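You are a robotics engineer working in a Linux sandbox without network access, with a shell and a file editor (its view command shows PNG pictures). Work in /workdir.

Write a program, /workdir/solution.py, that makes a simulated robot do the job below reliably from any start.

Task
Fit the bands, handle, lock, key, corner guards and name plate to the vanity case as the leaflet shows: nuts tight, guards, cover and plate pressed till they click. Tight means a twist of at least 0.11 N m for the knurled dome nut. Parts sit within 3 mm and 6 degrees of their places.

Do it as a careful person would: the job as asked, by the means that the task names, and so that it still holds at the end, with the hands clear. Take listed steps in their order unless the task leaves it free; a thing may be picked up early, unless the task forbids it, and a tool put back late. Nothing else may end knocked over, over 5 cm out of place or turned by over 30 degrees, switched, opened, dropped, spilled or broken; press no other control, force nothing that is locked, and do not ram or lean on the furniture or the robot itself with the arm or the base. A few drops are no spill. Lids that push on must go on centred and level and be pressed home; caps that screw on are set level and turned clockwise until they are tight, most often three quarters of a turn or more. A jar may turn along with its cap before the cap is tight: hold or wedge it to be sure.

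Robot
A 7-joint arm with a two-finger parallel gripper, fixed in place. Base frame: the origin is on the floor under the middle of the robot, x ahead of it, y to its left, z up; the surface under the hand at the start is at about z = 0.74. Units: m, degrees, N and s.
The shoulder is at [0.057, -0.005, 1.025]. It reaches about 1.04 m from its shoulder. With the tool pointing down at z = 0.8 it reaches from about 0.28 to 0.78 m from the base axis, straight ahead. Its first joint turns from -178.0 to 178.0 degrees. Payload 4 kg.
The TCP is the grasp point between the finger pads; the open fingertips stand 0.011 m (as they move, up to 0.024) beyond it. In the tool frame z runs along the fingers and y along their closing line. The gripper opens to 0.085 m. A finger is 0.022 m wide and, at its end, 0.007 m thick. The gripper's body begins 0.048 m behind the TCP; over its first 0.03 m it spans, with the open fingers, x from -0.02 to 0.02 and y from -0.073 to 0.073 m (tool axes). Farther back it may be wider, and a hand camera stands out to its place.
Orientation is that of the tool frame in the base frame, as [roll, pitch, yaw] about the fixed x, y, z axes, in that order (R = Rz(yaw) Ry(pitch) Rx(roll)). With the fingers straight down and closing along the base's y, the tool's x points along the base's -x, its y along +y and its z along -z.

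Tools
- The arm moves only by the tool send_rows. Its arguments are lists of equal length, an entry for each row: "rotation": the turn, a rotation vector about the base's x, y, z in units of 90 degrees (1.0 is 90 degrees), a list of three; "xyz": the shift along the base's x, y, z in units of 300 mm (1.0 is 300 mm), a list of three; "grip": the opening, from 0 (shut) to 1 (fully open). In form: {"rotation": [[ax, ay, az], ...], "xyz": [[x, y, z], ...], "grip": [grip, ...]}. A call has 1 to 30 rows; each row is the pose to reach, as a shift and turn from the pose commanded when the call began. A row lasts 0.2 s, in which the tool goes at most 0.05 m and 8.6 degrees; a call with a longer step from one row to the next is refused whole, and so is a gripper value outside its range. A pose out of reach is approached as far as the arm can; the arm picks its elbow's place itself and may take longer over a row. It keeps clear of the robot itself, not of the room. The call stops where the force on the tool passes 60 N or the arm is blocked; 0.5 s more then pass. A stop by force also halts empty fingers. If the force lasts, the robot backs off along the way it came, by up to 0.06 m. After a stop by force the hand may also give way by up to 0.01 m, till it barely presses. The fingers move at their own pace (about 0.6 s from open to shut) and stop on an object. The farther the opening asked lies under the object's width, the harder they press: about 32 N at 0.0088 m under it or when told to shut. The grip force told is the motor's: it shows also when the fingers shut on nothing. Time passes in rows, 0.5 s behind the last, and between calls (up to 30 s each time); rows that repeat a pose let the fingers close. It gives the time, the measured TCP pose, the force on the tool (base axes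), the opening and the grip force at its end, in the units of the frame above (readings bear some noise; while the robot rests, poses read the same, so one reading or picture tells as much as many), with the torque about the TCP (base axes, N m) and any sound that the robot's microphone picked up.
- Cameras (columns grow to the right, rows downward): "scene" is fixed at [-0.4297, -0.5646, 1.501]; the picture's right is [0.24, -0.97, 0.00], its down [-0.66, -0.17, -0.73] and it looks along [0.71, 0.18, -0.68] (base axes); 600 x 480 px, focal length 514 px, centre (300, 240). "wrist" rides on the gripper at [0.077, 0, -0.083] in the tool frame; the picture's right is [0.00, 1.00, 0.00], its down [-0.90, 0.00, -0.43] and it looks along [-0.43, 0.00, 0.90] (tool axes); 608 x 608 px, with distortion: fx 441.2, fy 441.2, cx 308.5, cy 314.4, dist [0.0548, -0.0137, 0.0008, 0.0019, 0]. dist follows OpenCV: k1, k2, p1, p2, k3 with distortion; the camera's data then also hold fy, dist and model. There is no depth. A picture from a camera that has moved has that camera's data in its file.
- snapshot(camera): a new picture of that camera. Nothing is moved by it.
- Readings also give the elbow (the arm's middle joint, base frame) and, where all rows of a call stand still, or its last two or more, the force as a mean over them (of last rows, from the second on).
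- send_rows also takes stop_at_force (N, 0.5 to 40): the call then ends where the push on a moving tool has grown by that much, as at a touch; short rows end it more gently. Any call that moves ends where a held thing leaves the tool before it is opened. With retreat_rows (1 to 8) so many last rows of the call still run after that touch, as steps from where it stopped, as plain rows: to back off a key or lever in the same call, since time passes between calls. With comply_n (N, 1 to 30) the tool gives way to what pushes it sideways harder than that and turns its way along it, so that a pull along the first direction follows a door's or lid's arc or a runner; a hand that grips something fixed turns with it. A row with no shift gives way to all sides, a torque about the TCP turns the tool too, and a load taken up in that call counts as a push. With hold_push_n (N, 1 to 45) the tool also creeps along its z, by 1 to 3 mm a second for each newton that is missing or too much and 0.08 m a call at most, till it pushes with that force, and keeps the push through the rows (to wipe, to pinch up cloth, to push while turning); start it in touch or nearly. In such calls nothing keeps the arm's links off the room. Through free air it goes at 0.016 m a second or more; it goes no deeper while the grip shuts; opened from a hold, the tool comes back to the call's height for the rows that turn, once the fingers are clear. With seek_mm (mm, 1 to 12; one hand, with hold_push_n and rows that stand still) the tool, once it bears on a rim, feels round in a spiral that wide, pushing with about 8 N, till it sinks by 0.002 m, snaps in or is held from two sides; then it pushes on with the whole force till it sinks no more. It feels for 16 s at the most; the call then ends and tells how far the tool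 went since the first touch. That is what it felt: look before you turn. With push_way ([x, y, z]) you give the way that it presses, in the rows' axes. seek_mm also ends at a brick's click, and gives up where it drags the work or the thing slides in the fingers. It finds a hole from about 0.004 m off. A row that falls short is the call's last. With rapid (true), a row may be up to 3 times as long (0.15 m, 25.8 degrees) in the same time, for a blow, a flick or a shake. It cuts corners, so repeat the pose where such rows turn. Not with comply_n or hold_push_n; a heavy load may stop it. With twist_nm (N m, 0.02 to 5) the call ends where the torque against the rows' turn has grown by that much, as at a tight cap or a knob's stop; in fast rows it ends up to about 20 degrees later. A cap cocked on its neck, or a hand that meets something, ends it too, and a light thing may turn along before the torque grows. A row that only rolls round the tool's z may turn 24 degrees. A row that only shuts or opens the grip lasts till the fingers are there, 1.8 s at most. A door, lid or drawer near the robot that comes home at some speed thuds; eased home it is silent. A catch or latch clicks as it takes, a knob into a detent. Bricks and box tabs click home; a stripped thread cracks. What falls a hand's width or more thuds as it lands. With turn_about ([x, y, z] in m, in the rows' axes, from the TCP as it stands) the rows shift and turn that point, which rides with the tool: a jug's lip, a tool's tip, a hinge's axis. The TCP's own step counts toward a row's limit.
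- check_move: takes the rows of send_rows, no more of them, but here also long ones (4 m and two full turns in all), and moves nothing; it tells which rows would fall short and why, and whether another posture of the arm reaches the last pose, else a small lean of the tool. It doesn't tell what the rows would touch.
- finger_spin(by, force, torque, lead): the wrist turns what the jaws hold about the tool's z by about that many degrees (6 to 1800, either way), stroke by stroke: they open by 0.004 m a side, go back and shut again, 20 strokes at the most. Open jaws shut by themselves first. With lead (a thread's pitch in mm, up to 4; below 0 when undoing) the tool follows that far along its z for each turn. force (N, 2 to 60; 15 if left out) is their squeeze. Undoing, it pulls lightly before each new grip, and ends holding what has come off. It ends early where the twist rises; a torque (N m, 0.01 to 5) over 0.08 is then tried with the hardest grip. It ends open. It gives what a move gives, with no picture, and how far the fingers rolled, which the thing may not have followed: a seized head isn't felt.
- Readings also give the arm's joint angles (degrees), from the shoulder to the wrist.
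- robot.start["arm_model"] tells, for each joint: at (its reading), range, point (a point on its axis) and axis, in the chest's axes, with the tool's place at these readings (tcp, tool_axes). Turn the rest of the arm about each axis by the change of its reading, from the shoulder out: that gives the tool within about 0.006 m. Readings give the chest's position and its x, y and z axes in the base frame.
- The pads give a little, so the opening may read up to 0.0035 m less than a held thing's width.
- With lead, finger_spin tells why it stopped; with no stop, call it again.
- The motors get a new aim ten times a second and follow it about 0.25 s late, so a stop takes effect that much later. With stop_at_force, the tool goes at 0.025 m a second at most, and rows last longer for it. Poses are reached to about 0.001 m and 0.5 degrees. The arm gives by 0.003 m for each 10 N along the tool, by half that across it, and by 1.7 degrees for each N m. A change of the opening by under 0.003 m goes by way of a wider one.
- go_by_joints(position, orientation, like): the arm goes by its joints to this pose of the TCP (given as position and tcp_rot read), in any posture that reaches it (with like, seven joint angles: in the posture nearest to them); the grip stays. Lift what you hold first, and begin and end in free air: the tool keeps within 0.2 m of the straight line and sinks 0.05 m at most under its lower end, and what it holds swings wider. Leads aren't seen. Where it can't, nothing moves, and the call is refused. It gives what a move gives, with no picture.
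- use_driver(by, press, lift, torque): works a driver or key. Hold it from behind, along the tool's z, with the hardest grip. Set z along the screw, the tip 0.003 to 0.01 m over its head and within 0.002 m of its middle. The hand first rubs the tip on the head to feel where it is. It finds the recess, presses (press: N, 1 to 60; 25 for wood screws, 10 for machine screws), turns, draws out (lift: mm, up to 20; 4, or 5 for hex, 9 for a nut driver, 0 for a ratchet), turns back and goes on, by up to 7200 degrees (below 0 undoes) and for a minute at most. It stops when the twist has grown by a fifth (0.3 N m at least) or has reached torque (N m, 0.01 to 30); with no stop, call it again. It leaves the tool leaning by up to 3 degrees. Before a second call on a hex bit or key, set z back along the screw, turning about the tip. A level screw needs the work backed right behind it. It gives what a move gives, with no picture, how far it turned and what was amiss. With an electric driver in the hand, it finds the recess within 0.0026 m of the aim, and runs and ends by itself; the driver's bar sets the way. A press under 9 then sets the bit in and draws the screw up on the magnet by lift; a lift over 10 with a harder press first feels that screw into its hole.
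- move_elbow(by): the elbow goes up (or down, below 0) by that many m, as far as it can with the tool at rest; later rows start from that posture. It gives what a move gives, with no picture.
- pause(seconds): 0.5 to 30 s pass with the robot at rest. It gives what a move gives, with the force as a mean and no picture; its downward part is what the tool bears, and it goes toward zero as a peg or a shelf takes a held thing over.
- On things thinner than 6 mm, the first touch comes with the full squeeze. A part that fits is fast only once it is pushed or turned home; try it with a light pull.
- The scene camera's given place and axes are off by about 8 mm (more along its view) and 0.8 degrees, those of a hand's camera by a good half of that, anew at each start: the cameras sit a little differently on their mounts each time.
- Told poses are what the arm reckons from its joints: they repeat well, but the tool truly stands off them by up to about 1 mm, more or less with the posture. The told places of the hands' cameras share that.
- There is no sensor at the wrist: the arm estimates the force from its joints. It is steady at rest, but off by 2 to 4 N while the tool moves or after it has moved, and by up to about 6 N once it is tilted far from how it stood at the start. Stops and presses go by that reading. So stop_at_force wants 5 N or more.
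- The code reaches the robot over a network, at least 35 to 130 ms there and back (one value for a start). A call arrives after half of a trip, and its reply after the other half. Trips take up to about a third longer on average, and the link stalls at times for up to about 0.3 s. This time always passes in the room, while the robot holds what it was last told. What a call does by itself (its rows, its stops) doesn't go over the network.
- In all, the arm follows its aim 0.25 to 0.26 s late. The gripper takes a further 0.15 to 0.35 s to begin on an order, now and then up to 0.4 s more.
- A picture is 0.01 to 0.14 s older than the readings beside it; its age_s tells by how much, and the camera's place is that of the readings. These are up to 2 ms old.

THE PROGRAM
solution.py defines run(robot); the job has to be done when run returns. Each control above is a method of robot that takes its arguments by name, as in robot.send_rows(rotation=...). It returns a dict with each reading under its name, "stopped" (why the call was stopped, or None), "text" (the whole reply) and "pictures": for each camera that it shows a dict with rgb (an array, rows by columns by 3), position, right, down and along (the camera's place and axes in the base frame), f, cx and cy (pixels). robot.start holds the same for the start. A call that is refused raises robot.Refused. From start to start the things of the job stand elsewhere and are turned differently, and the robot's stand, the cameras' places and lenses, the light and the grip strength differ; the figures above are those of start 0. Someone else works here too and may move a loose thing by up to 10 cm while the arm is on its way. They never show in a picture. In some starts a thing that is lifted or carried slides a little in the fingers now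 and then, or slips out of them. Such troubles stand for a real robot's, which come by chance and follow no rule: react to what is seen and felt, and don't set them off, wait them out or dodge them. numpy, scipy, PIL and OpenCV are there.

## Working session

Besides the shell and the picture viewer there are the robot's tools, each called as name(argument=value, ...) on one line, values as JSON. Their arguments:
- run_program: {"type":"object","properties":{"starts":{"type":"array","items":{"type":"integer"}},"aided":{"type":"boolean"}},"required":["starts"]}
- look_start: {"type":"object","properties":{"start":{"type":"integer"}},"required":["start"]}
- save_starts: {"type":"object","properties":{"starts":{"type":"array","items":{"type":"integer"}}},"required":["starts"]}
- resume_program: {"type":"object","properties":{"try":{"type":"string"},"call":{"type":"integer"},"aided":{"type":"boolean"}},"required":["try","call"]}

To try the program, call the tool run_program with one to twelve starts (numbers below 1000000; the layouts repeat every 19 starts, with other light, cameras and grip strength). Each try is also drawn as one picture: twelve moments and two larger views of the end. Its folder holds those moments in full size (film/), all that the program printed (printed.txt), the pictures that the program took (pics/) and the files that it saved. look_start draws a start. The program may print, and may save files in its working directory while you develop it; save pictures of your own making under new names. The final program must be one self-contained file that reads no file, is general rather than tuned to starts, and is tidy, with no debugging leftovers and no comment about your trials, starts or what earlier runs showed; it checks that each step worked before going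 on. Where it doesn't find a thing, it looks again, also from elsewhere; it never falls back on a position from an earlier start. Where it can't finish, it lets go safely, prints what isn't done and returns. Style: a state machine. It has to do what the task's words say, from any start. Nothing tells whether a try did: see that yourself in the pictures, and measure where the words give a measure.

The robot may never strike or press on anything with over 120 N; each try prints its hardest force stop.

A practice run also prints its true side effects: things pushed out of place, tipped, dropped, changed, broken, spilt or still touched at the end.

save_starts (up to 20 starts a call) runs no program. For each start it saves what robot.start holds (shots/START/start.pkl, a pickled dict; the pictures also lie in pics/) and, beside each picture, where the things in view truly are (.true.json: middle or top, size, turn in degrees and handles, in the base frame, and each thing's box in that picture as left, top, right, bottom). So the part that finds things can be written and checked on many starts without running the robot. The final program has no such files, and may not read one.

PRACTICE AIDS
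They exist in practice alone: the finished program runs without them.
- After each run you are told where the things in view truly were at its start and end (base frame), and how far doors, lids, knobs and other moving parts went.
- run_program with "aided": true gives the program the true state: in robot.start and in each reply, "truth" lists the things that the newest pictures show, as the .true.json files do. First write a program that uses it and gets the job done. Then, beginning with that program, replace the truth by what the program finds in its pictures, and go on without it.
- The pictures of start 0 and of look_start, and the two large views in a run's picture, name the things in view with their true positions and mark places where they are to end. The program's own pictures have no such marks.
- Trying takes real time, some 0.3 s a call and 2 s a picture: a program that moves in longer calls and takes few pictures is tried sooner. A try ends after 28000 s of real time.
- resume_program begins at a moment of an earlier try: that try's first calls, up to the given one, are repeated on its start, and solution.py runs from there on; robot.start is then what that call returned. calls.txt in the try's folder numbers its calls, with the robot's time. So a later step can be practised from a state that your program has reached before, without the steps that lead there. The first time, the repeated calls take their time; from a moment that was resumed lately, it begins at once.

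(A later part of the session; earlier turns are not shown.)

```bash
cd /workdir && cat src/c_parts.py
```

```text
# ---------------------------------------------------------------- the kit (sizes in mm)

@dataclass
class Pinch:
    """A way to have a part between the pads."""
    centre: tuple           # the point midway between the pads
    spin: float             # the closing line, as a turn of the part's y about its z
    width: float
    depth: float            # how far past the centre the fingertips should reach
    floor: float = None     # a level of the part that the fingertips have to stay above
    cost: float = 0.0
    under: float = 0.0      # how far the fingertips may reach below the part's foot
    flat: bool = True       # whether the pads lie on flat faces, which square the part up
    roll: float = 0.0       # how far the closing line rises out of the part's level
    bite: float = 0.2       # how far inside the pads' rim the centre has to be

    @property
    def axes(self):
        return shift(*np.multiply(self.centre, MM)) @ turn("z", self.spin) @ turn("x", 180 + self.roll)


@dataclass(eq=False)
class Kind:
    name: str
    shape: Shape
    material: str
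    symmetry: float         # the turn about z after which the part is the same; 0 if it is round
    pinches: list
    rests: list             # how it can lie: the lean of its z, and the heading in it of the side that is up
    entry: float            # how far over its seat it first meets the case
    fastening: str = None
    faintness: float = 0.0  # by how much its outline shows worse than that of other parts

    def lying(self, tilt, side):
        """The pose in which it leans so, with its middle over the origin and its foot at z = 0."""
        T = turn("y", -tilt) @ turn("z", -side) @ shift(*-self.shape.middle)
        return moved(T, -UP * apply(T, self.shape.corners)[:, 2].min())

    def twins(self, T):
        """All poses in which the part stands as it does at T."""
        return [T @ turn("z", a) for a in np.arange(0, 360, self.symmetry or 15)]

    @property
    def resting_ups(self):
        """The directions in the part that are up as it lies in its various ways, the usual one first."""
        return np.array([twin[2, :3] for rest in self.rests for twin in self.twins(self.lying(*rest))])

    def toppled(self, ups):
        """The directions in the part that end up on top if it is let go with these on top."""
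        solids = self.shape.solids
        centre = np.average([(solid.min(axis=0) + solid.max(axis=0)) / 2 for solid in solids], axis=0,
                            weights=[ConvexHull(solid).volume for solid in solids])
        arms = self.shape.corners[ConvexHull(self.shape.corners).vertices] - centre
        for _ in range(400):
            foot = arms[(ups @ arms.T).argmin(axis=1)]
            ups = unit(ups + 0.02 * unit(foot - ups * np.sum(foot * ups, axis=1, keepdims=True)))
        return ups

    def misfit(self, A, B):
        """Distance and angle between two poses of the part, its symmetry allowed for."""
        distance = np.linalg.norm(apply(A, self.shape.middle) - apply(B, self.shape.middle))
        if not self.symmetry:
            return distance, lean(A[:3, :3].T @ B[:3, 2])
        return distance, min(gap(A, twin)[1] for twin in self.twins(B))


def guard_shape():
    wall = np.array([[x, y, z] for x in (0, 3)
                     for y, z in ((3, 0), (-27.5, 0), (-27.5, -10), (-17.8, -17.8), (3, -17.8))])
    top = np.array([[x, y, z] for z in (0, 3)
                    for x, y in ((3, 3), (-27.5, 3), (-27.5, -18.5), (-18.5, -27.5), (3, -27.5))])
    knob = lathe([(9.47, 3), (9.47, 11.25), (6.5, 14.7), (3.9, 15.5), (0.5, 16)], -13.75, -13.75)
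    return Shape([top, wall, wall[:, [1, 0, 2]], knob], spacing=1)


def handle_shape():
    angle = np.radians([4, 17, 31, 45, 60, 75, 90, 105, 120, 135, 149, 163, 176])
    radius = np.array([50.35, 49.8, 48.8, 47.4, 44.65, 41.65, 40.25])
    path = np.r_[radius, radius[-2::-1]][:, None] * np.c_[np.cos(angle), np.sin(angle)] + (0, 0.3)
    section = ring(6.9, 0, sides=16)
    hoops = [np.c_[x + section[:, 0] * dz, section[:, 1], z - section[:, 0] * dx]
             for (x, z), (dx, dz) in zip(path, unit(np.gradient(path, axis=0)))]
    tabs = [box(s * 44.1, s * 89.6, -8.9, 8.9, 0, 3.4) for s in (1, -1)]
    lips = [box(s * 84.3, s * 89.6, -8.9, 8.9, 3.4, 7.2) for s in (1, -1)]
    return Shape(tabs + lips + [np.vstack(pair) for pair in zip(hoops, hoops[1:])], creases=0.3)


def key_shape():
    head = np.array([[s * x, y, z] for s in (1, -1) for y in (-1.1, 1.1)
                     for x, z in ((4.1, 15.7), (10.7, 23.3), (10.7, 32.4), (7.1, 36))])
    return Shape([head, slab(8.2, 2.2, 0, 15.7)], spacing=1, creases=1)


def stud_holes(z):
    return [ring(3.27, z, 0, y) for y in (-28, 28)]


GUARD = Kind("corner guard", guard_shape(), "brass", 360,
             [Pinch((-13.75, -13.75, 8), a, 19, 4, 3, flat=False) for a in range(0, 180, 15)]
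             + [Pinch((-12.25, -12.25, -3), 45, 43.5, 8, cost=2, flat=False)]
             + [Pinch((-12.25, -4, -1), 90, 31, 8, cost=2), Pinch((-4, -12.25, -1), 0, 31, 8, cost=2)],
             [(42.2, 45), (131, 180), (131, 270), (116, 45), (146, 225), (90, 0), (90, 90), (90, 180), (90, 270)], 18, "press")
BAND = Kind("band", Shape([slab(27.5, 169.3, 0, 4)], stud_holes(4),
                          [np.array([[x, -80, 4], [x, 80, 4]]) for x in (-11.25, 11.25)]), "leather", 180,
            [Pinch((0, y, 2), 90, 28, 4, cost=abs(y) / 15, under=3) for y in (0, -15, 15)], [(0, 0)], 23)
SADDLE = Kind("saddle", Shape([box(-10.85, 10.85, s * 9.85, s * 38.75, 0, 7.75) for s in (1, -1)]
                              + [slab(21.7, 19.7, 0, 3.3)], stud_holes(7.75), spacing=1), "steel", 180,
              [Pinch((0, 0, 2), 90, 22, 4, under=3), Pinch((0, 0, 4), 0, 78, 4, cost=3)], [(0, 0), (180, 0), (90, 0)], 19)
HANDLE = Kind("handle", handle_shape(), "leather", 180,
              [Pinch((0, 0, 40.5), 0, 14, 9, flat=False)], [(0, 0), (93, 90)], 5)
BRIDGE = Kind("bridge", Shape([slab(19.8, 77.6, 0, 3.5), np.vstack([slab(14, 19.4, 3.5, 10.5), slab(11, 16.4, 3.5, 12)])],
                              stud_holes(3.5), spacing=1), "brass", 180,
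              [Pinch((0, 0, 8.5), 0, 19.5, 3.5, 4), Pinch((0, 0, 8.5), 90, 14, 3.5, 4),
               Pinch((0, 0, 2), 90, 20, 2, cost=1), Pinch((0, 0, 2), 0, 78, 4, cost=4)], [(0, 0), (180, 0), (113, 0)], 11)
NUT_WIDTH, NUT_HEIGHT, NUT_TRAVEL, THREAD_PITCH = 18.0, 15.6, 4.7, 0.8
NUT = Kind("nut", Shape([lathe([(8.93, 0), (8.93, 9), (6.6, 12.65), (3.8, 14.7), (0.5, 15.6)])], spacing=1), "brass", 0,
           [Pinch((0, 0, 5.5), a, NUT_WIDTH, 3.5) for a in range(0, 180, 15)], [(0, 0), (90, 0)], 8, "screw")
BARREL = Kind("lock barrel", Shape([slab(29.2, 17.2, 0, 9.1), slab(18.3, 12.3, 9.1, 20.7)], [frame(9.5, 3.6, 20.7)],
                                   spacing=1, creases=1), "dark", 180,
              [Pinch((0, 0, 16), 0, 12.5, 5, 9.5), Pinch((0, 0, 16), 90, 18.5, 5, 9.5, cost=0.3),
               Pinch((0, 0, 5), 90, 30, 5, cost=2), Pinch((0, 0, 5), 0, 18, 5, cost=2)], [(0, 0), (96, 90), (115, 0), (180, 0)], 10)
PLATE = Kind("name plate", Shape([slab(49.4, 23.2, 0, 6.45)], [frame(42.2, 16.3, 7.2)], spacing=1), "label", 180,
             [Pinch((0, 0, 4), 0, 24, 3), Pinch((0, 0, 4), 90, 50, 3, cost=0.5)], [(0, 0), (180, 90), (90, 90)], 3, "press")
COVER = Kind("lock cover", Shape([slab(42.3, 30.4, 0, 13.4)], [frame(20.7, 14.85, 13.4)], spacing=1), "brass", 180,
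             [Pinch((0, 0, 8), 0, 31, 5), Pinch((0, 0, 8), 90, 43, 5, cost=0.3)], [(0, 0), (180, 90), (90, 90), (90, 0)], 21, "press")
KEY = Kind("key", key_shape(), "steel", 180,
           [Pinch((0, 0, 29), 0, 2.2, 7), Pinch((0, 0, 28), 90, 21.5, 5, cost=2, under=3)], [(0, 0), (90, 90)], 12, faintness=0.2)

CASE_SIZE = np.array([300, 170, 85])
STUDS = [(x, y) for x in (-70, 70) for y in (-28, 28)]
LOCK_Y, PLATE_Y = -56, 54
CASE = Shape([lathe([(2.5, 0), (2.5, 19.8), (1.7, 22.5)], x, y, 12) for x, y in STUDS],
             [ring(4, 0.2, x, y) for x in (-135.9, 135.9) for y in (-70.95, 70.95)]
             + [frame(44.4, 18.4, 2.8, 0, PLATE_Y), frame(36.3, 24.3, 9.45, 0, LOCK_Y), frame(30.9, 18.9, 9.45, 0, LOCK_Y)],
             [frame(286, 156, 0)], [slab(36.3, 24.3, 0, 9.45, 0, LOCK_Y)], spacing=2)
CASE_BODY = Shape([slab(*CASE_SIZE[:2], -CASE_SIZE[2], 0), *(solid / MM for solid in CASE.solids)], spacing=3)
CASE_TRIM = CASE.solids + [MM * solid for solid in (
    slab(45, 19, 0, 3, 0, PLATE_Y), *(slab(30, 6, -85, 0, x, y) for x in (-70, 70) for y in (-86, 86)))]

BOARD = slab(248.3, 308.4, 0, 9)
RAIL_TRAY = Shape([BOARD] + [slab(229, width, 9, 18, 0, y) for y, width in ((-104.8, 7.7), (-20, 7.7), (57.9, 5.8), (93.8, 5.8))],
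                  spacing=3)
KEY_STAND = (74.65, -9.8)
BLOCK_TRAY = Shape([BOARD, slab(139, 13.6, 9, 18, -40, 57.1)]
                   + [slab(25.6, 25.6, 9, 31, x, -111.6) for x in (-88, -30, 28, 86)]
                   + [slab(29.5, 6.15, 9, 21, KEY_STAND[0], KEY_STAND[1] + y) for y in (-4.8, 4.8)], spacing=3)
LEAFLET_LEAN = turn("y", 30)
LEAFLET = Shape([apply(LEAFLET_LEAN, box(0, 3, -211, 211, 0, 298))], spacing=4)
LEAFLET_STAND = Shape([np.vstack([box(0, 152, -211, 211, 0, 0), box(148, 152, -211, 211, 260, 260)])], spacing=5)
HOLDERS = {HANDLE: SADDLE, KEY: BARREL}     # parts that go into other parts, which have some play


def seat(x, y, z, spin=0):
    return shift(x * MM, y * MM, z * MM) @ turn("z", spin)


TRAY_SEATS = {KEY: seat(*KEY_STAND, 9), PLATE: seat(-40, 57.1, 18)}     # on the tray with the blocks
LEAFLET_STEPS = (
    [(GUARD, seat(x, y, -1, spin)) for x, y, spin in ((150, 85, 0), (-150, 85, 90), (-150, -85, 180), (150, -85, 270))]
    + [(BAND, seat(x, 0, 0)) for x in (-70, 70)]
    + [(SADDLE, seat(x, 0, 4)) for x in (-70, 70)]
    + [(HANDLE, seat(0, 0, 7.4))]
    + [(BRIDGE, seat(x, 0, 12)) for x in (-70, 70)]
    + [(NUT, seat(x, y, 16)) for x, y in STUDS]
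    + [(BARREL, seat(0, LOCK_Y, 0)), (PLATE, seat(0, PLATE_Y, 0)), (COVER, seat(0, LOCK_Y, 0)), (KEY, seat(0, LOCK_Y, 9))])
```

```bash
cd /workdir && cat src/h_job.py | head -420
```

```text
# ---------------------------------------------------------------- the job

class State(Enum):
    SURVEY = auto()         # find the case and the leaflet from high up
    CALIBRATE = auto()      # work out how the hand's camera sits, and find the parts
    CHOOSE = auto()         # choose the part for the leaflet's next step
    SEARCH = auto()         # look for a part whose place is not known
    INSPECT = auto()        # measure how the part lies
    PLAN = auto()           # choose a grasp and a seat
    PICK = auto()
    SET_ASIDE = auto()      # put the part down where it can be taken in a better way
    ALIGN = auto()          # bring the part over its seat by sight
    INSERT = auto()         # lower it by touch
    PRESS = auto()
    SCREW = auto()
    VERIFY = auto()
    REVIEW = auto()         # look the finished case over
    CENTRE = auto()
    RECOVER = auto()
    FINISH = auto()
    END = auto()


TABLE_GUESS = 0.74
SURVEY_HEIGHT = 0.48
SURVEY_STOPS = [(0.43, a) for a in (54, 18, -18, -54)] + [(0.70, a) for a in (-60, -36, -12, 12, 36, 60)]
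CALIBRATION_STOPS = ((0.27, -140, 25), (0.25, -70, 8), (0.25, 0, 30), (0.22, 0, 0), (0.25, 70, 8), (0.27, 140, 25))
PATIENCE = 10               # setbacks in one step after which the job is given up
TOLERANCE = 3 * MM, 6.0


class Job:
    """A state machine: each state is a method that gives the next state or raises Setback."""

    def __init__(self, robot):
        self.arm = Arm(robot)
        self.todo = list(LEAFLET_STEPS)
        self.table = None
        self.cast = np.zeros(2)
        self.views = []         # the latest pictures of what is being worked on
        self.part = None
        self.grasp = None
        self.step = None        # the leaflet's step that the part is on its way to, if it is not to be set aside
        self.held = None        # the pose of the part in the tool's frame
        self.last_seen = None   # where a part was before it went missing
        self.setbacks = self.reviews = 0
        self.attempts = 0       # at fitting the part as it is held now

    def run(self):
        state = State.SURVEY
        state = getattr(self, "first", state)  #DBG
        while state is not State.END:
            dbg("==", state.name, self.todo and self.todo[0][0].name); keep(self, state.name)  #DBG
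            try:
                state = getattr(self, state.name.lower())()
            except (Setback, self.arm.robot.Refused) as setback:
                dbg("SETBACK", state.name, self.todo and self.todo[0][0].name, setback)  #DBG
                self.setbacks += 1
                if state is State.FINISH:
                    state = State.END
                elif self.setbacks < PATIENCE:
                    state = State.RECOVER
                else:
                    print(f"Giving up: {setback}.")
                    state = State.FINISH
        if self.todo:
            print("Not done:", ", ".join(kind.name for kind, _ in self.todo))

    # ------------------------------------------------------------ looking

    def look(self):
        view = self.arm.look()
        view.balance(self.cast)
        return view

    def look_at(self, points, distance, count=2, without=None):
        """Pictures of the points from so many sides."""
        arm, views = self.arm, []
        for _ in range(count):
            T = viewpoint(points, distance, self.table.room(without), arm, [view.eye for view in views])
            arm.travel(T, self.table.room())
            if self.held is None and arm.asked < WIDE_OPEN:
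                arm.grip(WIDE_OPEN)
            views.append(self.look())
        return views

    def sweep(self, middle):
        """Pictures from high up of the table to both sides of a heading."""
        self.arm.line(moved(self.arm.aim, UP * max(TABLE_GUESS + 0.37 - self.arm.aim[2, 3], 0)))
        views = []
        for radius, bearing in SURVEY_STOPS:
            eye = shift(*SHOULDER[:2], TABLE_GUESS + SURVEY_HEIGHT) @ turn("z", middle + bearing) @ shift(radius)
            T = eye @ turn("z", -90) @ turn("x", 180) @ inv(CAMERA_MOUNT)
            if joints_for(T) is not None:
                self.arm.jump(T)
                views.append(self.look())
        return views

    def see_case(self, views, part=None):
        """Follow the case, which may have slid a little; tell if it shows about where it was."""
        table = self.table
        things = [thing for thing in table.mounted() + table.loose if thing.middle[2] > table.case.pose[2, 3] - 0.01]
        things += [part] if part else []
        if self.held is not None:
            things.append(Thing(self.part.shape, views[-1].tool @ self.held))
        views = [view.screened([planes for thing in things for planes in thing.planes]) for view in views]
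        guess = table.standing(table.case.pose)
        found = fit(CASE, views, guess, leeway(0.7, 0.25, 0.05, 0.2))
        if found.score < 0.7 and found.length > 300:
            guesses = [guess @ turn("z", a) for a in (0, -1, 1, -2, 2, -4, 4)]
            slid = home_in(CASE, views, guesses, 0.02, leeway(3, 0.25, 0.05, 1))
            found = slid if slid.score > found.score + 0.05 and slid.length > 300 else found
        dbg("case", found, inv(table.case.pose) @ found.pose)  #DBG
        seen = found.length > 100 and found.score > (0.5 if found.length > 300 else 0.7)
        if seen:
            table.case.pose = found.pose
        return seen

    def check_case(self):
        """Step back to see the whole case, and find it anew if it has been moved."""
        table = self.table
        for distance in (0.27, 0.42, 0.27):
            views = self.look_at(apply(table.case.pose, CASE.corners), distance, 1)
            if distance > 0.4:
                found = find_case(views, table.level)
                dbg("CASE ANEW", found)  #DBG
                if found.score > 0.25:
                    table.case.pose = table.standing(found.pose)
            elif self.see_case(views):
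                return
        raise Setback("the case is not to be seen")

    def see_held(self, view):
        """Measure how the part sits in the fingers, where it may have slid or swung."""
        part, pinch = self.part, self.grasp.pinch
        if not self.arm.holds(pinch.width):
            raise Setback(f"the {part.kind.name} is not in the fingers")
        guess = view.tool @ self.held
        middle = apply(guess, part.shape.middle)
        view = view.among_fingers(screens([self.table.case, *self.table.mounted()], view.eye, middle, part.shape.radius))
        axes = view.tool @ shift(*(self.held @ pinch.axes)[:3, 3])
        play = 0.3 if pinch.flat else 2
        steady = np.r_[2 * MM, 0.5 * MM, 0.4 * MM, np.radians([play, 3 if part.kind.symmetry else 0.3, play])]
        loose = np.r_[3 * MM, 0.5 * MM, 1.5 * MM, np.radians([play, 6, play])]
        found = fit(part.shape, [view], guess, steady, axes=axes)
        slides = [axes @ shift(x * MM, 0, z * MM) @ turn("y", a) @ inv(axes) @ guess
                  for x, z, a in itertools.product(range(-9, 10, 3), (-3, 0, 3), (-24, -14, -6, 0, 6, 14, 24))]
        slides.sort(key=lambda T: -nearness(part.shape, view, T))
        fits = [found] + [fit(part.shape, [view], T, loose, axes=axes) for T in slides[:6]]
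        evidence = [agreement(part.shape, [view], f.pose, 2.5, (0.3, 1))[0] + 0.07 * (f is found) for f in fits]
        dbg("held", found, inv(axes) @ found.pose @ inv(guess) @ axes, "alt", evidence[0], max(evidence[1:]), inv(axes) @ fits[1 + np.argmax(evidence[1:])].pose @ inv(guess) @ axes)  #DBG
        found = fits[np.argmax(evidence)]
        if found is not fits[0]: dbg("SLID", part.kind.name)  #DBG
        shot(view, [(part.shape, found.pose)], "held")  #DBG
        if found.score < 0.3:
            raise Setback(f"the {part.kind.name} does not sit in the fingers as it should")
        self.hold(inv(view.tool) @ found.pose)

    def see_holders(self, view):
        """How far the parts that this one goes into sit off their seats, as a shift in the case's frame."""
        table, offsets = self.table, []
        for holder, thing in zip(table.fitted, table.mounted()):
            if holder.kind is HOLDERS.get(self.part.kind):
                others = [table.case, Thing(self.part.shape, view.tool @ self.held), *table.mounted(holder)]
                seen = view.screened(screens(others, view.eye, thing.middle, thing.shape.radius))
                found = fit(thing.shape, [seen], table.case.pose @ holder.place, leeway(0.5, 0.03, 0.05, 1), (4, 3, 2))
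                dbg("holder", found, inv(table.case.pose @ holder.place) @ found.pose)  #DBG
                shot(seen, [(thing.shape, found.pose)], "holder")  #DBG
                offsets.append((inv(table.case.pose) @ found.pose - holder.place)[:2, 3] * (found.score > 0.5))
        return shift(*np.clip(np.mean(offsets, axis=0), -MM, MM)) if offsets else np.eye(4)

    def see_fitted(self, part, views):
        """The fit of a part near its seat."""
        table = self.table
        place = table.case.pose @ part.place
        others = [table.case, *table.loose, *table.mounted(part)]
        middle = apply(place, part.shape.middle)
        views = [view.screened(screens(others, view.eye, middle, part.shape.radius)) for view in views]
        fits = [fit(part.shape, views, place @ shift(x * MM), leeway(2, 0.4, 0.4, 2)) for x in (0, -3, 3)]
        found = max(fits, key=lambda f: f.score + 0.03 * (f is fits[0]))
        dbg("fitted", part.kind.name, found, inv(place) @ found.pose)  #DBG
        shot(views[0], [(part.shape, found.pose), (CASE, table.case.pose)], "verify")  #DBG
        return found

    # ------------------------------------------------------------ states that find things

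    def survey(self):
        scene = View(self.arm.robot.snapshot(camera="scene")["pictures"]["scene"])
        rough, = spot_oblong([scene], "red", TABLE_GUESS + CASE_SIZE[2] * MM, *CASE_SIZE[:2])
        self.views = self.sweep(heading((rough.pose if rough.score > 0.3 else self.arm.pose)[:3, 3] - SHOULDER))
        self.cast = self.cast + colour_cast(self.views)
        for view in self.views:
            view.balance(self.cast)
        case = find_case(self.views, TABLE_GUESS)
        dbg("case", case)  #DBG
        if case.score < 0.2:
            raise Setback("the case is not to be seen")
        self.table = Table(case.pose)
        self.table.fixtures += find_leaflet(self.views, self.table.level)
        return State.CALIBRATE

    def calibrate(self):
        """Find how the hand's camera sits from pictures of the case, and then all things in the pictures so far."""
        case, room = self.table.case.pose, self.table.room()
        views, fits = [], []
        for distance, facing, tilt in CALIBRATION_STOPS:
            facing += heading(case[:3, 3] - SHOULDER)
            poses = [aimed(case[:3, 3], case[:3, 3] + d * (turn("z", facing) @ turn("y", a))[:3, 2], facing)
                     for d in (distance, distance + 0.05) for a in (tilt, tilt - 12, tilt + 12)]
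            free = [T for T in poses if joints_for(T) is not None and room.clearance(T, WIDE_OPEN) > 45]
            if free:
                self.arm.travel(free[0], room)
                views.append(self.look())
                guesses = [moved(case, z * UP) @ turn("z", a + b) for z in (0, -0.008, 0.008) for a in (0, 180) for b in (0, -2, 2)]
                fits.append(home_in(CASE, views[-1:], guesses, 0.025, leeway(10, 10, 2, 2)))
                dbg("calibration", fits[-1])  #DBG
        good = [(view, found.pose) for view, found in zip(views, fits) if found.score > 0.7]
        if len(good) < 4:
            raise Setback("the case is not where it was")
        self.arm.camera_error, case = hand_eye(*zip(*good))
        dbg("hand eye", self.arm.camera_error, case)  #DBG
        self.views += views
        for view in self.views:
            view.camera = view.tool @ CAMERA_MOUNT @ self.arm.camera_error
        self.table = table = Table(case)
        table.fixtures += find_leaflet(self.views, table.level)
        table.trays = find_trays(self.views, table.level)
        table.bare = floor_map(self.views, "table", table.level) > 0
        table.take_stock(self.views)
        dbg("stock", len(table.fixtures), len(table.trays), len(table.loose), *table.loose)  #DBG
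        return State.CHOOSE

    def choose(self):
        if not self.todo:
            return State.REVIEW
        parts = [part for part in self.table.loose if part.kind is self.todo[0][0]]
        if not parts or self.last_seen is not None:
            return State.SEARCH
        on_case = self.table.case.pose[2, 3] - 0.02
        self.part = max(parts, key=lambda part: part.score - 0.2 * len(part.failed) + (part.middle[2] > on_case))
        return State.INSPECT

    def search(self):
        table, kind = self.table, self.todo[0][0]
        missing = table.missing(kind)
        for views in self.search_pictures(kind):
            table.take_stock(views)
            dbg("stock", *table.loose)  #DBG
            if table.missing(kind) < max(missing, 1):
                return State.CHOOSE
        raise Setback(f"a {kind.name} is not to be seen")

    def search_pictures(self, kind):
        """Pictures to look for a part in: round its last place, of the whole table, and of all that is like it."""
        table, views = self.table, []
        place, self.last_seen = self.last_seen, None
        if place is not None:
            around = np.r_[place[:2], table.ground(place) + 0.01] + ring(0.07, 0, sides=8)
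            views += self.look_at(around, 0.32, 3)
            yield views
        views += self.sweep(heading(table.case.pose[:3, 3] - SHOULDER) + wrap(11 * self.setbacks + 11, 36))
        yield views
        doubtful = [part for part in table.loose if part.kind.material == kind.material and part.score < 0.7]
        table.loose = [part for part in table.loose if part not in doubtful]
        blots = sorted(table.blots(views, kind.material), key=lambda blot: abs(np.log(blot.size / kind.shape.radius / 2)))
        visited = []
        for blot in blots:
            if len(visited) < 8 and all(np.linalg.norm(blot.place - other) > 0.06 for other in visited):
                visited.append(blot.place)
                with contextlib.suppress(Setback):
                    yield self.look_at(blot.place + ring(kind.shape.radius, 0, sides=8), 0.2 + 0.8 * kind.shape.radius)

    def inspect(self):
        part, table = self.part, self.table
        self.views = self.look_at(apply(part.pose, part.shape.corners), 0.165 + 0.8 * part.shape.radius, 2, part)
        found = table.match(part.kind, self.views, part.middle, 0.01, without=part, hint=part.pose)
        dbg("match", part.kind.name, found)  #DBG
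        if found.score < RECOGNISED - 0.05:
            table.loose.remove(part)
            table.mirages.append(part)
            self.last_seen = part.middle
            raise Setback(f"the {part.kind.name} is not where it was")
        part.pose, part.score = table.refine(part, self.views, found.pose).pose, found.score
        return State.PLAN

    def seats(self):
        """The poses, with costs, at which the part may be fitted."""
        return [(T, 0.0) for kind, place in self.todo if kind is self.part.kind
                for T in kind.twins(self.table.case.pose @ place)]

    def plan(self):
        part, table = self.part, self.table
        case, room = table.case.pose, table.room(part)
        grasp = direct = best_grasp(part.kind, [(part.pose, 0.0)], self.seats(), room, part.failed)
        if direct.cost > 4 + 3 * part.set_aside and part.set_aside < 8:
            grasp = interim_grasp(part.kind, part.pose, table.free_spots(part), self.seats(), room, part.failed) or direct
        if grasp.goal is None:
            part.score -= 0.3
            raise Setback(f"there is no way to take the {part.kind.name}")
        self.grasp, self.step = grasp, None
        if grasp is direct:
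            self.step = min((step for step in self.todo if step[0] is part.kind),
                            key=lambda step: gap(case @ step[1], grasp.goal)[0])
            part.place = inv(case) @ grasp.goal
            if part.kind is NUT:
                start = inv(case) @ stroke_start(case @ self.step[1], room) @ inv(grasp.tool)
                part.place = pose(start[:3, :3], part.place[:3, 3])
        dbg("grasp", part.kind.name, float(grasp.pinch.width), grasp.tool, float(grasp.opening), grasp.cost, direct.cost, self.step and self.step[1], grasp.goal)  #DBG
        return State.PICK

    # ------------------------------------------------------------ states that handle a part

    def hold(self, held):
        self.held = held
        self.arm.load = None if held is None else apply(held, self.part.shape.corners)

    def let_go(self):
        arm = self.arm
        self.part.pose = arm.pose @ self.held
        arm.grip(self.grasp.pinch.width + LET_GO)
        self.hold(None)
        self.table.loose.append(self.part)
        arm.line(arm.aim @ shift(z=-0.035), step=0.012)

    def pick(self):
        arm, part, grasp, table = self.arm, self.part, self.grasp, self.table
        width = grasp.pinch.width
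        part.failed.append(grasp.tool)
        arm.grip(grasp.opening)
        arm.travel(part.pose @ grasp.tool @ shift(z=-0.035), table.room())
        view = self.look()
        found = table.refine(part, [view, *self.views], part.pose)
        share, length = agreement(part.shape, table.unblocked([view], part.middle, part.shape.radius, part), found.pose, 2)
        dbg("before grasp", found, (share, length))  #DBG
        if length > 40 and share < 0.4:
            raise Setback(f"the {part.kind.name} has been moved")
        part.pose = found.pose
        take = part.pose @ grasp.tool
        arm.line(take @ shift(z=-0.018))
        if arm.feel(take, 8, 0.004) and gap(arm.pose, take)[0] > 2 * MM:
            raise Setback("the fingers have met something")
        if grasp.pinch.under and table.room(part).clearance(take, width) < 1.6:
            arm.grip(width + 2.5)
            arm.feel(moved(arm.aim, -3 * MM * UP), 5)
        dbg("at grasp", inv(take) @ arm.pose)  #DBG
        arm.grip(width - 10)
        if not arm.holds(width):
            raise Setback(f"the fingers have missed the {part.kind.name}")
        table.loose.remove(part)
        self.hold(shift(z=(inv(arm.pose) @ take)[2, 3]) @ inv(grasp.tool))
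        self.attempts = 0
        if arm.feel(moved(arm.aim, 0.03 * UP), 8, 0.005):
            if self.step is None or gap(part.pose, table.case.pose @ part.place)[0] > 6 * MM:
                self.let_go()
                raise Setback(f"the {part.kind.name} is stuck")
            arm.line(take)
            if part.kind is NUT:
                return State.SCREW
            self.let_go()
            return State.VERIFY
        if not arm.holds(width):
            raise Setback(f"the {part.kind.name} is not in the fingers")
        part.failed.pop()
        return State.ALIGN if self.step else State.SET_ASIDE

    def set_aside(self):
        arm, goal = self.arm, self.grasp.goal
        arm.travel(moved(goal @ inv(self.held), 0.035 * UP), self.table.room())
        if not self.attempts:
            self.see_held(self.look())
        arm.line(moved(goal @ inv(self.held), (0.03 if self.attempts else 0.012) * UP))
        if not arm.feel(moved(goal @ inv(self.held), -0.01 * UP), 5):
            raise Setback("there is nothing to set the part down on")
        self.part.set_aside += 1
        self.let_go()
        return State.INSPECT

    def over_seat(self, height):
        """The tool's pose with the part so high (mm) over its seat; a guard comes in from outside its corner."""
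        aside = np.clip(height / 12, 0, 1.7) * MM if self.part.kind is GUARD else 0
        return self.grasp.goal @ shift(aside, aside, height * MM) @ inv(self.held)

    def height(self):
        """How high (mm) the held part is over its seat."""
        return (inv(self.grasp.goal) @ self.arm.pose @ self.held)[2, 3] / MM

    def leeway_up(self):
        """How high (mm) over its seat the part may come to a stop and yet be in."""
        kind = self.part.kind
        return NUT_TRAVEL + 3.3 if kind is NUT else 1.5 if kind.fastening else max(1.5, kind.entry / 3)

    def slide_handle(self, at):
        """Slide the handle, which is in the fingers and stands at that pose, to the middle of its saddles."""
        place = self.table.case.pose @ self.part.place
        self.arm.feel(moved(self.arm.aim, -(inv(place) @ at)[0, 3] * place[:3, 0]), 6, 0.001)

    def align(self):
        arm, part, grasp, table = self.arm, self.part, self.grasp, self.table
        grasp.goal, checked = table.case.pose @ part.place, False
        for height in part.kind.entry + np.array([45, 6, 6, 6, 6]):
            arm.travel(self.over_seat(height), table.room())
            view = self.look()
            self.see_held(view)
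            if not self.see_case([view]) and not checked:
                self.check_case()
                checked = True
            grasp.goal = table.case.pose @ self.see_holders(view) @ part.place
            if best_place(inv(self.held), [(grasp.goal, 0.0)], table.room(), grasp.pinch.width, {0: 6},
                          self.leeway_up() + 1, 0.0, FULL_SPAN)[1] is None:
                self.attempts += 1
                raise Setback(f"the {part.kind.name} cannot be fitted as it is held")
            distance, angle = gap(self.over_seat(height), arm.aim)
            if height < part.kind.entry + 10 and distance < 2.5 * MM and angle < 3:
                return State.INSERT
        raise Setback(f"the {part.kind.name} does not keep still")

    def insert(self):
        arm, kind = self.arm, self.part.kind
        seated = self.leeway_up()
        arm.clicks = 0
```

```bash
cd /workdir && cat src/h_job.py | tail -n +416; cat dev/hooks.py dev/build.sh
```

```text
    def insert(self):
        arm, kind = self.arm, self.part.kind
        seated = self.leeway_up()
        arm.clicks = 0
        arm.line(self.over_seat(kind.entry + 3))
        arm.feel(self.over_seat(-4), 6)
        dbg("lowered", kind.name, inv(self.grasp.goal) @ arm.pose @ self.held, arm.clicks, arm.stopped[:20])  #DBG
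        if not arm.clicks and self.height() > seated:
            arm.push(8, seek_mm=2 + min(self.setbacks, 2))
            dbg("SOUGHT", kind.name, inv(self.grasp.goal) @ arm.pose @ self.held, arm.clicks, arm.stopped)  #DBG
        if not arm.clicks and kind is not NUT:
            self.see_held(self.look())
            dbg("seated", inv(self.grasp.goal) @ arm.pose @ self.held)  #DBG
            if self.height() > seated + 0.8 or kind.misfit(arm.pose @ self.held, self.grasp.goal)[1] > TOLERANCE[1]:
                raise Setback(f"the {kind.name} does not go in")
        if kind.fastening:
            return State.SCREW if kind.fastening == "screw" else State.PRESS
        if kind is HANDLE:
            self.slide_handle(arm.pose @ self.held)
        self.let_go()
        return State.VERIFY

    def press(self):
        """Press the part till it clicks: first as it is held, then with the fingertips on top of it."""
        arm = self.arm
        for force in (10, 18):
            if not arm.clicks:
                arm.push(force)
                dbg("PUSHED", force, self.height(), arm.clicks)  #DBG
        holding = arm.pose
        self.let_go()
        if not arm.clicks:
            above = arm.aim
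            arm.grip(self.grasp.pinch.width - 14)
            arm.feel(holding, 6, 0.004)
            for force in (15, 25, 35):
                if not arm.clicks:
                    arm.push(force)
                    dbg("PRESSED", force, inv(holding) @ arm.pose, arm.clicks)  #DBG
            arm.line(above, step=0.012)
        if not arm.clicks:
            raise Setback(f"the {self.part.kind.name} has not clicked")
        return State.VERIFY

    def screw(self):
        """Run the nut down and tighten it, and feel from its height whether it has come home.

        The fingers alone slip on the nut before it is safely tight, so for the last strokes their tips
        press the bridge down; the stack then springs back against the nut.
        """
        arm, part = self.arm, self.part
        opening = NUT_WIDTH + LET_GO
        place = self.table.case.pose @ part.place
        start = pose((place @ self.grasp.tool)[:3, :3], apply(place, (fingertip(NUT_WIDTH) + 2.5) * MM * UP))
        arm.push(4, STROKE)
        arm.grip(opening)
        self.hold(None)
        part.pose = place
        self.table.loose.append(part)
        rest = NUT_TRAVEL
        while True:
            for height in np.arange(rest, -THREAD_PITCH / 2, -THREAD_PITCH * 3 * STROKE / 360):
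                arm.line(moved(start, max(height, 0) * MM * UP))
                arm.ratchet(3, STROKE, opening)
            for _ in range(2):
                arm.line(moved(start, -2 * MM * UP))
                arm.grip(0)
                bridge = arm.push(8, STROKE - 4)[2, 3]
                arm.grip(opening)
                arm.line(moved(start, 0.5 * MM * UP) @ turn("z", STROKE - 4))
            arm.line(start)
            arm.ratchet(2, STROKE, opening)
            arm.line(moved(start, 0.02 * UP))
            arm.grip(0)
            arm.feel(moved(start, 0.008 * UP), 5)
            before, rest = rest, (arm.push(5)[2, 3] - bridge) / MM - NUT_HEIGHT
            dbg("nut rest", rest, (bridge - start[2, 3]) / MM)  #DBG
            arm.line(moved(start, 0.035 * UP), step=0.012)
            arm.grip(opening)
            if -1 < rest < 0.1 or abs(rest) < 1 and before - rest < 0.25:
                return State.VERIFY
            if rest < -1 or before - rest < 0.25:
                part.pose = moved(place, rest * MM * UP)
                raise Setback("the nut has not taken the thread")

    def verify(self):
        part, table = self.part, self.table
        table.loose.remove(part)
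        try:
            for count in (0, 2):
                corners = apply(part.pose, part.shape.corners)
                views = self.look_at(corners, 0.18 + 0.6 * part.shape.radius, count) or [self.look()]
                self.see_case(views, part)
                found = self.see_fitted(part, views)
                distance, angle = part.kind.misfit(found.pose, table.case.pose @ part.place)
                if found.score > 0.5 and distance < TOLERANCE[0] - 0.5 * MM and angle < TOLERANCE[1] - 1:
                    break
            else:
                raise Setback(f"the {part.kind.name} does not sit in its place")
        except Setback:
            table.loose.append(part)
            raise
        part.pose = inv(table.case.pose) @ found.pose
        table.fitted.append(part)
        self.todo = [step for step in self.todo if step is not self.step]
        self.setbacks = 0
        return State.CHOOSE

    def review(self):
        """See that all parts are still in their places; the handle and the key are free to have moved."""
        table = self.table
        views = self.look_at(apply(table.case.pose, CASE.corners), 0.27, 3)
        self.see_case(views)
        self.reviews += 1
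        for part in table.fitted:
            found = self.see_fitted(part, views)
            off = inv(table.case.pose @ part.place) @ found.pose
            if part.kind is HANDLE and abs(off[0, 3]) > 1.5 * MM and found.score > 0.5 and self.reviews < 3:
                self.part, part.pose = part, inv(table.case.pose) @ found.pose
                return State.CENTRE
            if part.kind is KEY and self.reviews < 3 and (found.score < 0.4 or gap(off, np.eye(4))[1] > TOLERANCE[1] - 1):
                self.part, part.pose, self.step = part, found.pose, (KEY, part.place)
                table.fitted.remove(part)
                table.loose.append(part)
                self.todo.append(self.step)
                return State.VERIFY
        return State.FINISH

    def centre(self):
        """Slide the handle back to the middle of its saddles."""
        arm, part, table = self.arm, self.part, self.table
        at, goal = table.case.pose @ part.pose, table.case.pose @ part.place
        grasp = self.grasp = best_grasp(part.kind, [(at, 0.0)], [(goal, 0.0)], table.room(part))
        if grasp.goal is None:
            raise Setback("there is no way to take the handle")
        arm.grip(grasp.opening)
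        arm.travel(at @ grasp.tool @ shift(z=-0.035), table.room())
        if not arm.feel(at @ grasp.tool, 8, 0.004):
            arm.grip(grasp.pinch.width - 10)
            self.slide_handle(at)
            arm.grip(grasp.opening)
        arm.line(arm.aim @ shift(z=-0.035), step=0.012)
        return State.REVIEW

    # ------------------------------------------------------------ states for when something has gone wrong

    def recover(self):
        """Back away, and go on with the part that is still in the hand or else with empty fingers."""
        arm, table = self.arm, self.table
        if table is None or table.bare is None:
            return State.SURVEY
        arm.rest()
        if self.held is not None and arm.opening < arm.asked + 0.9:
            self.last_seen = apply(arm.pose @ self.held, self.part.shape.middle)
            self.hold(None)
        if self.held is None:
            if table.room().clearance(arm.pose, arm.opening) < 15:
                arm.grip(max(arm.opening + 4, self.grasp and self.grasp.opening or 0))
                arm.line(arm.aim @ shift(z=-0.04), step=0.012)
            return State.CHOOSE
        if table.room().clearance(arm.pose, arm.opening, arm.load) < 15:
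            arm.feel(moved(arm.aim, 0.04 * UP), 10, 0.005)
        self.attempts += 1
        if self.step and self.attempts < 3:
            return State.ALIGN
        tumble = Tumble(self.part.kind, self.part.pose)
        spots = [(place, cost + 3 * (np.linalg.norm(place - self.grasp.goal[:3, 3]) < 0.05))
                 for place, cost in table.free_spots(self.part)]
        self.grasp.goal = tumble.goal(inv(self.held), arm.opening, spots, self.seats(), table.room())
        self.step = None
        return State.FINISH if self.grasp.goal is None else State.SET_ASIDE

    def finish(self):
        """Put down what is still in the hand, and take the hand clear of everything."""
        arm = self.arm
        if self.held is not None:
            arm.feel(moved(arm.aim, (self.table.level - arm.aim[2, 3]) * UP), 5, 0.005)
            self.let_go()
        arm.line(moved(arm.aim, np.clip(TABLE_GUESS + 0.25 - arm.aim[2, 3], 0, 0.15) * UP))
        return State.END


def run(robot):
    Job(robot).run()


import pickle, time as _time, traceback
np.set_printoptions(precision=3, suppress=True, linewidth=200)
_LOG = {"f": None, "n": 0, "t": 0.0, "shots": 0, "dir": "."}
def _fmt(x):
    if isinstance(x, Fit): return "Fit(%.2f %d %s)" % (x.score, x.length, _fmt(x.pose))
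    if isinstance(x, Part): return "\n   <%s %.2f %s>" % (x.kind.name, x.score, _fmt(x.pose))
    if isinstance(x, np.ndarray) and x.shape == (4, 4):
        if gap(x, np.eye(4))[1] < 20: return "[%.2f %.2f %.2f | %.1f %.1f %.1f]" % (*x[:3, 3] * 1000, *np.degrees(rotvec(x)))
        return "[%.1f %.1f %.1f y%.1f t%.1f]" % (*x[:3, 3] * 1000, heading(x[:3, 0]), lean(x[:3, 2]))
    if isinstance(x, float): return "%.3f" % x
    if isinstance(x, (tuple, list)): return "(" + " ".join(map(_fmt, x)) + ")"
    return str(x)
def dbg(*a, show=False):
    line = "%d %.0fs " % (_LOG["n"], _LOG["t"]) + " ".join(map(_fmt, a))
    if _LOG["f"]: _LOG["f"].write(line + "\n"); _LOG["f"].flush()
    elif _LOG.get("print"): print(line)
def shot(view, items, tag):
    if not _LOG["f"]: return
    outs = [view.outline(s, T)[1] for s, T in items]
    px = view.project(apply(items[0][1], items[0][0].corners)).clip(0, 608); c = (px.min(0) + px.max(0)) / 2; r = np.ptp(px, axis=0).max() / 2 + 25
    k = 250 / r; M = np.array([[k, 0, 250 - c[0] * k], [0, k, 250 - c[1] * k]]); im = cv2.warpAffine(view.rgb, M, (500, 500), flags=cv2.INTER_CUBIC)
    for p, col in zip(outs, [(0, 255, 255), (255, 0, 255), (0, 0, 255)] * 9):
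        for q in p @ M[:, :2].T + M[:, 2]: cv2.circle(im, (int(q[0] * 16), int(q[1] * 16)), 12, col, -1, cv2.LINE_AA, 4)
    cv2.putText(im, "%d %s" % (_LOG["n"], tag), (3, 16), 0, 0.55, (255, 255, 255), 1, cv2.LINE_AA)
    _LOG.setdefault("ims", []).append((_LOG["n"], tag, cv2.imencode(".jpg", im)[1]))
def _mem():
    except Exception: return [0, 9999]
class _Spy:
    def __init__(s, robot): s.r = robot; s.start = robot.start; s.Refused = robot.Refused; s.calls = [("start", {}, s.slim(robot.start))]
    def slim(s, r):
        r = dict(r); r["pictures"] = {c: {k: v for k, v in p.items() if k != "rgb"} for c, p in (r.get("pictures") or {}).items()}; return r
    def __getattr__(s, name):
        def call(**kw):
            if _mem()[1] < 250: dbg("LOW MEMORY", _mem()); raise MemoryError
            try: r = getattr(s.r, name)(**kw)
            except s.Refused as e: s.calls.append((name, kw, str(e))); dbg("   REFUSED", name, e); raise
            s.calls.append((name, kw, s.slim(r))); _LOG["n"] += 1; _LOG["t"] = r.get("time", _LOG["t"])
            if "position" in r:
                dbg("   .", name, len(kw.get("grip", [])), {k: v for k, v in kw.items() if k not in ("rotation", "xyz", "grip", "position", "orientation", "like")} or "",
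                    "w%.1f" % (r["gripper_width"] * 1000), "F", np.array(r["wrist_force"]).round(1), "Mz", r["wrist_torque"][2], "z%.1f" % (r["position"][2] * 1000), "q", ",".join("%d" % x for x in r["joint angles"]), (r["stopped"] or "")[8:70],
                    *["%s=%s" % (k, v) for k, v in r.items() if k not in s.start and not k.startswith(("joints allow", "stopped", "mean force")) and k not in ("stopped", "text", "truth")])
            return r
        return call
def keep(job, name):
    import io
    names = {id(v): k for k, v in globals().items() if isinstance(v, (Shape, Kind))}
    names.update({id(v.shape): k + ".shape" for k, v in globals().items() if isinstance(v, Kind)})
    memo = {}
    def plain(x):
        if id(x) in memo: return memo[id(x)]
        if id(x) in names or isinstance(x, (View, _Spy)): return x
        if isinstance(x, (list, tuple)): o = memo[id(x)] = type(x)(map(plain, x)); return o
        if isinstance(x, (Job, Arm, Table, Thing, Grasp, Pinch, Fit)):
            o = memo[id(x)] = {"__c": type(x).__name__}; o.update({k: plain(v) for k, v in vars(x).items()}); return o
        return x
    class P(pickle.Pickler):
        def persistent_id(s, x): return "-" if isinstance(x, (View, _Spy, Enum, Exception)) else names.get(id(x))
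    if name == "CHOOSE": dbg("mem", _mem(), _time.strftime("%H:%M:%S"), _time.process_time())
    if _LOG["f"]: b = io.BytesIO(); P(b).dump(plain(job)); _LOG.setdefault("states", []).append((_LOG["n"], name, b.getvalue()))
def run(robot):
    _LOG["f"] = open("log.txt", "w"); spy = _Spy(robot); t = _time.process_time()
    try: Job(spy).run()
    except Exception: dbg(traceback.format_exc()); print(traceback.format_exc()[-400:])
    dbg("cpu", _time.process_time() - t, "mem", _mem())
    pickle.dump(spy.calls, open("calls.pkl", "wb")); pickle.dump(_LOG.get("ims", []), open("shots.pkl", "wb")); pickle.dump(_LOG.get("states", []), open("states.pkl", "wb"))
#!/bin/bash
# build.sh dev|final
cd /workdir
if [ "$1" = final ]; then cat src/*.py | grep -v '#DBG' > solution.py; else cat src/*.py dev/hooks.py $2 > solution.py; fi
python3 -m py_compile solution.py && wc -l solution.py
```

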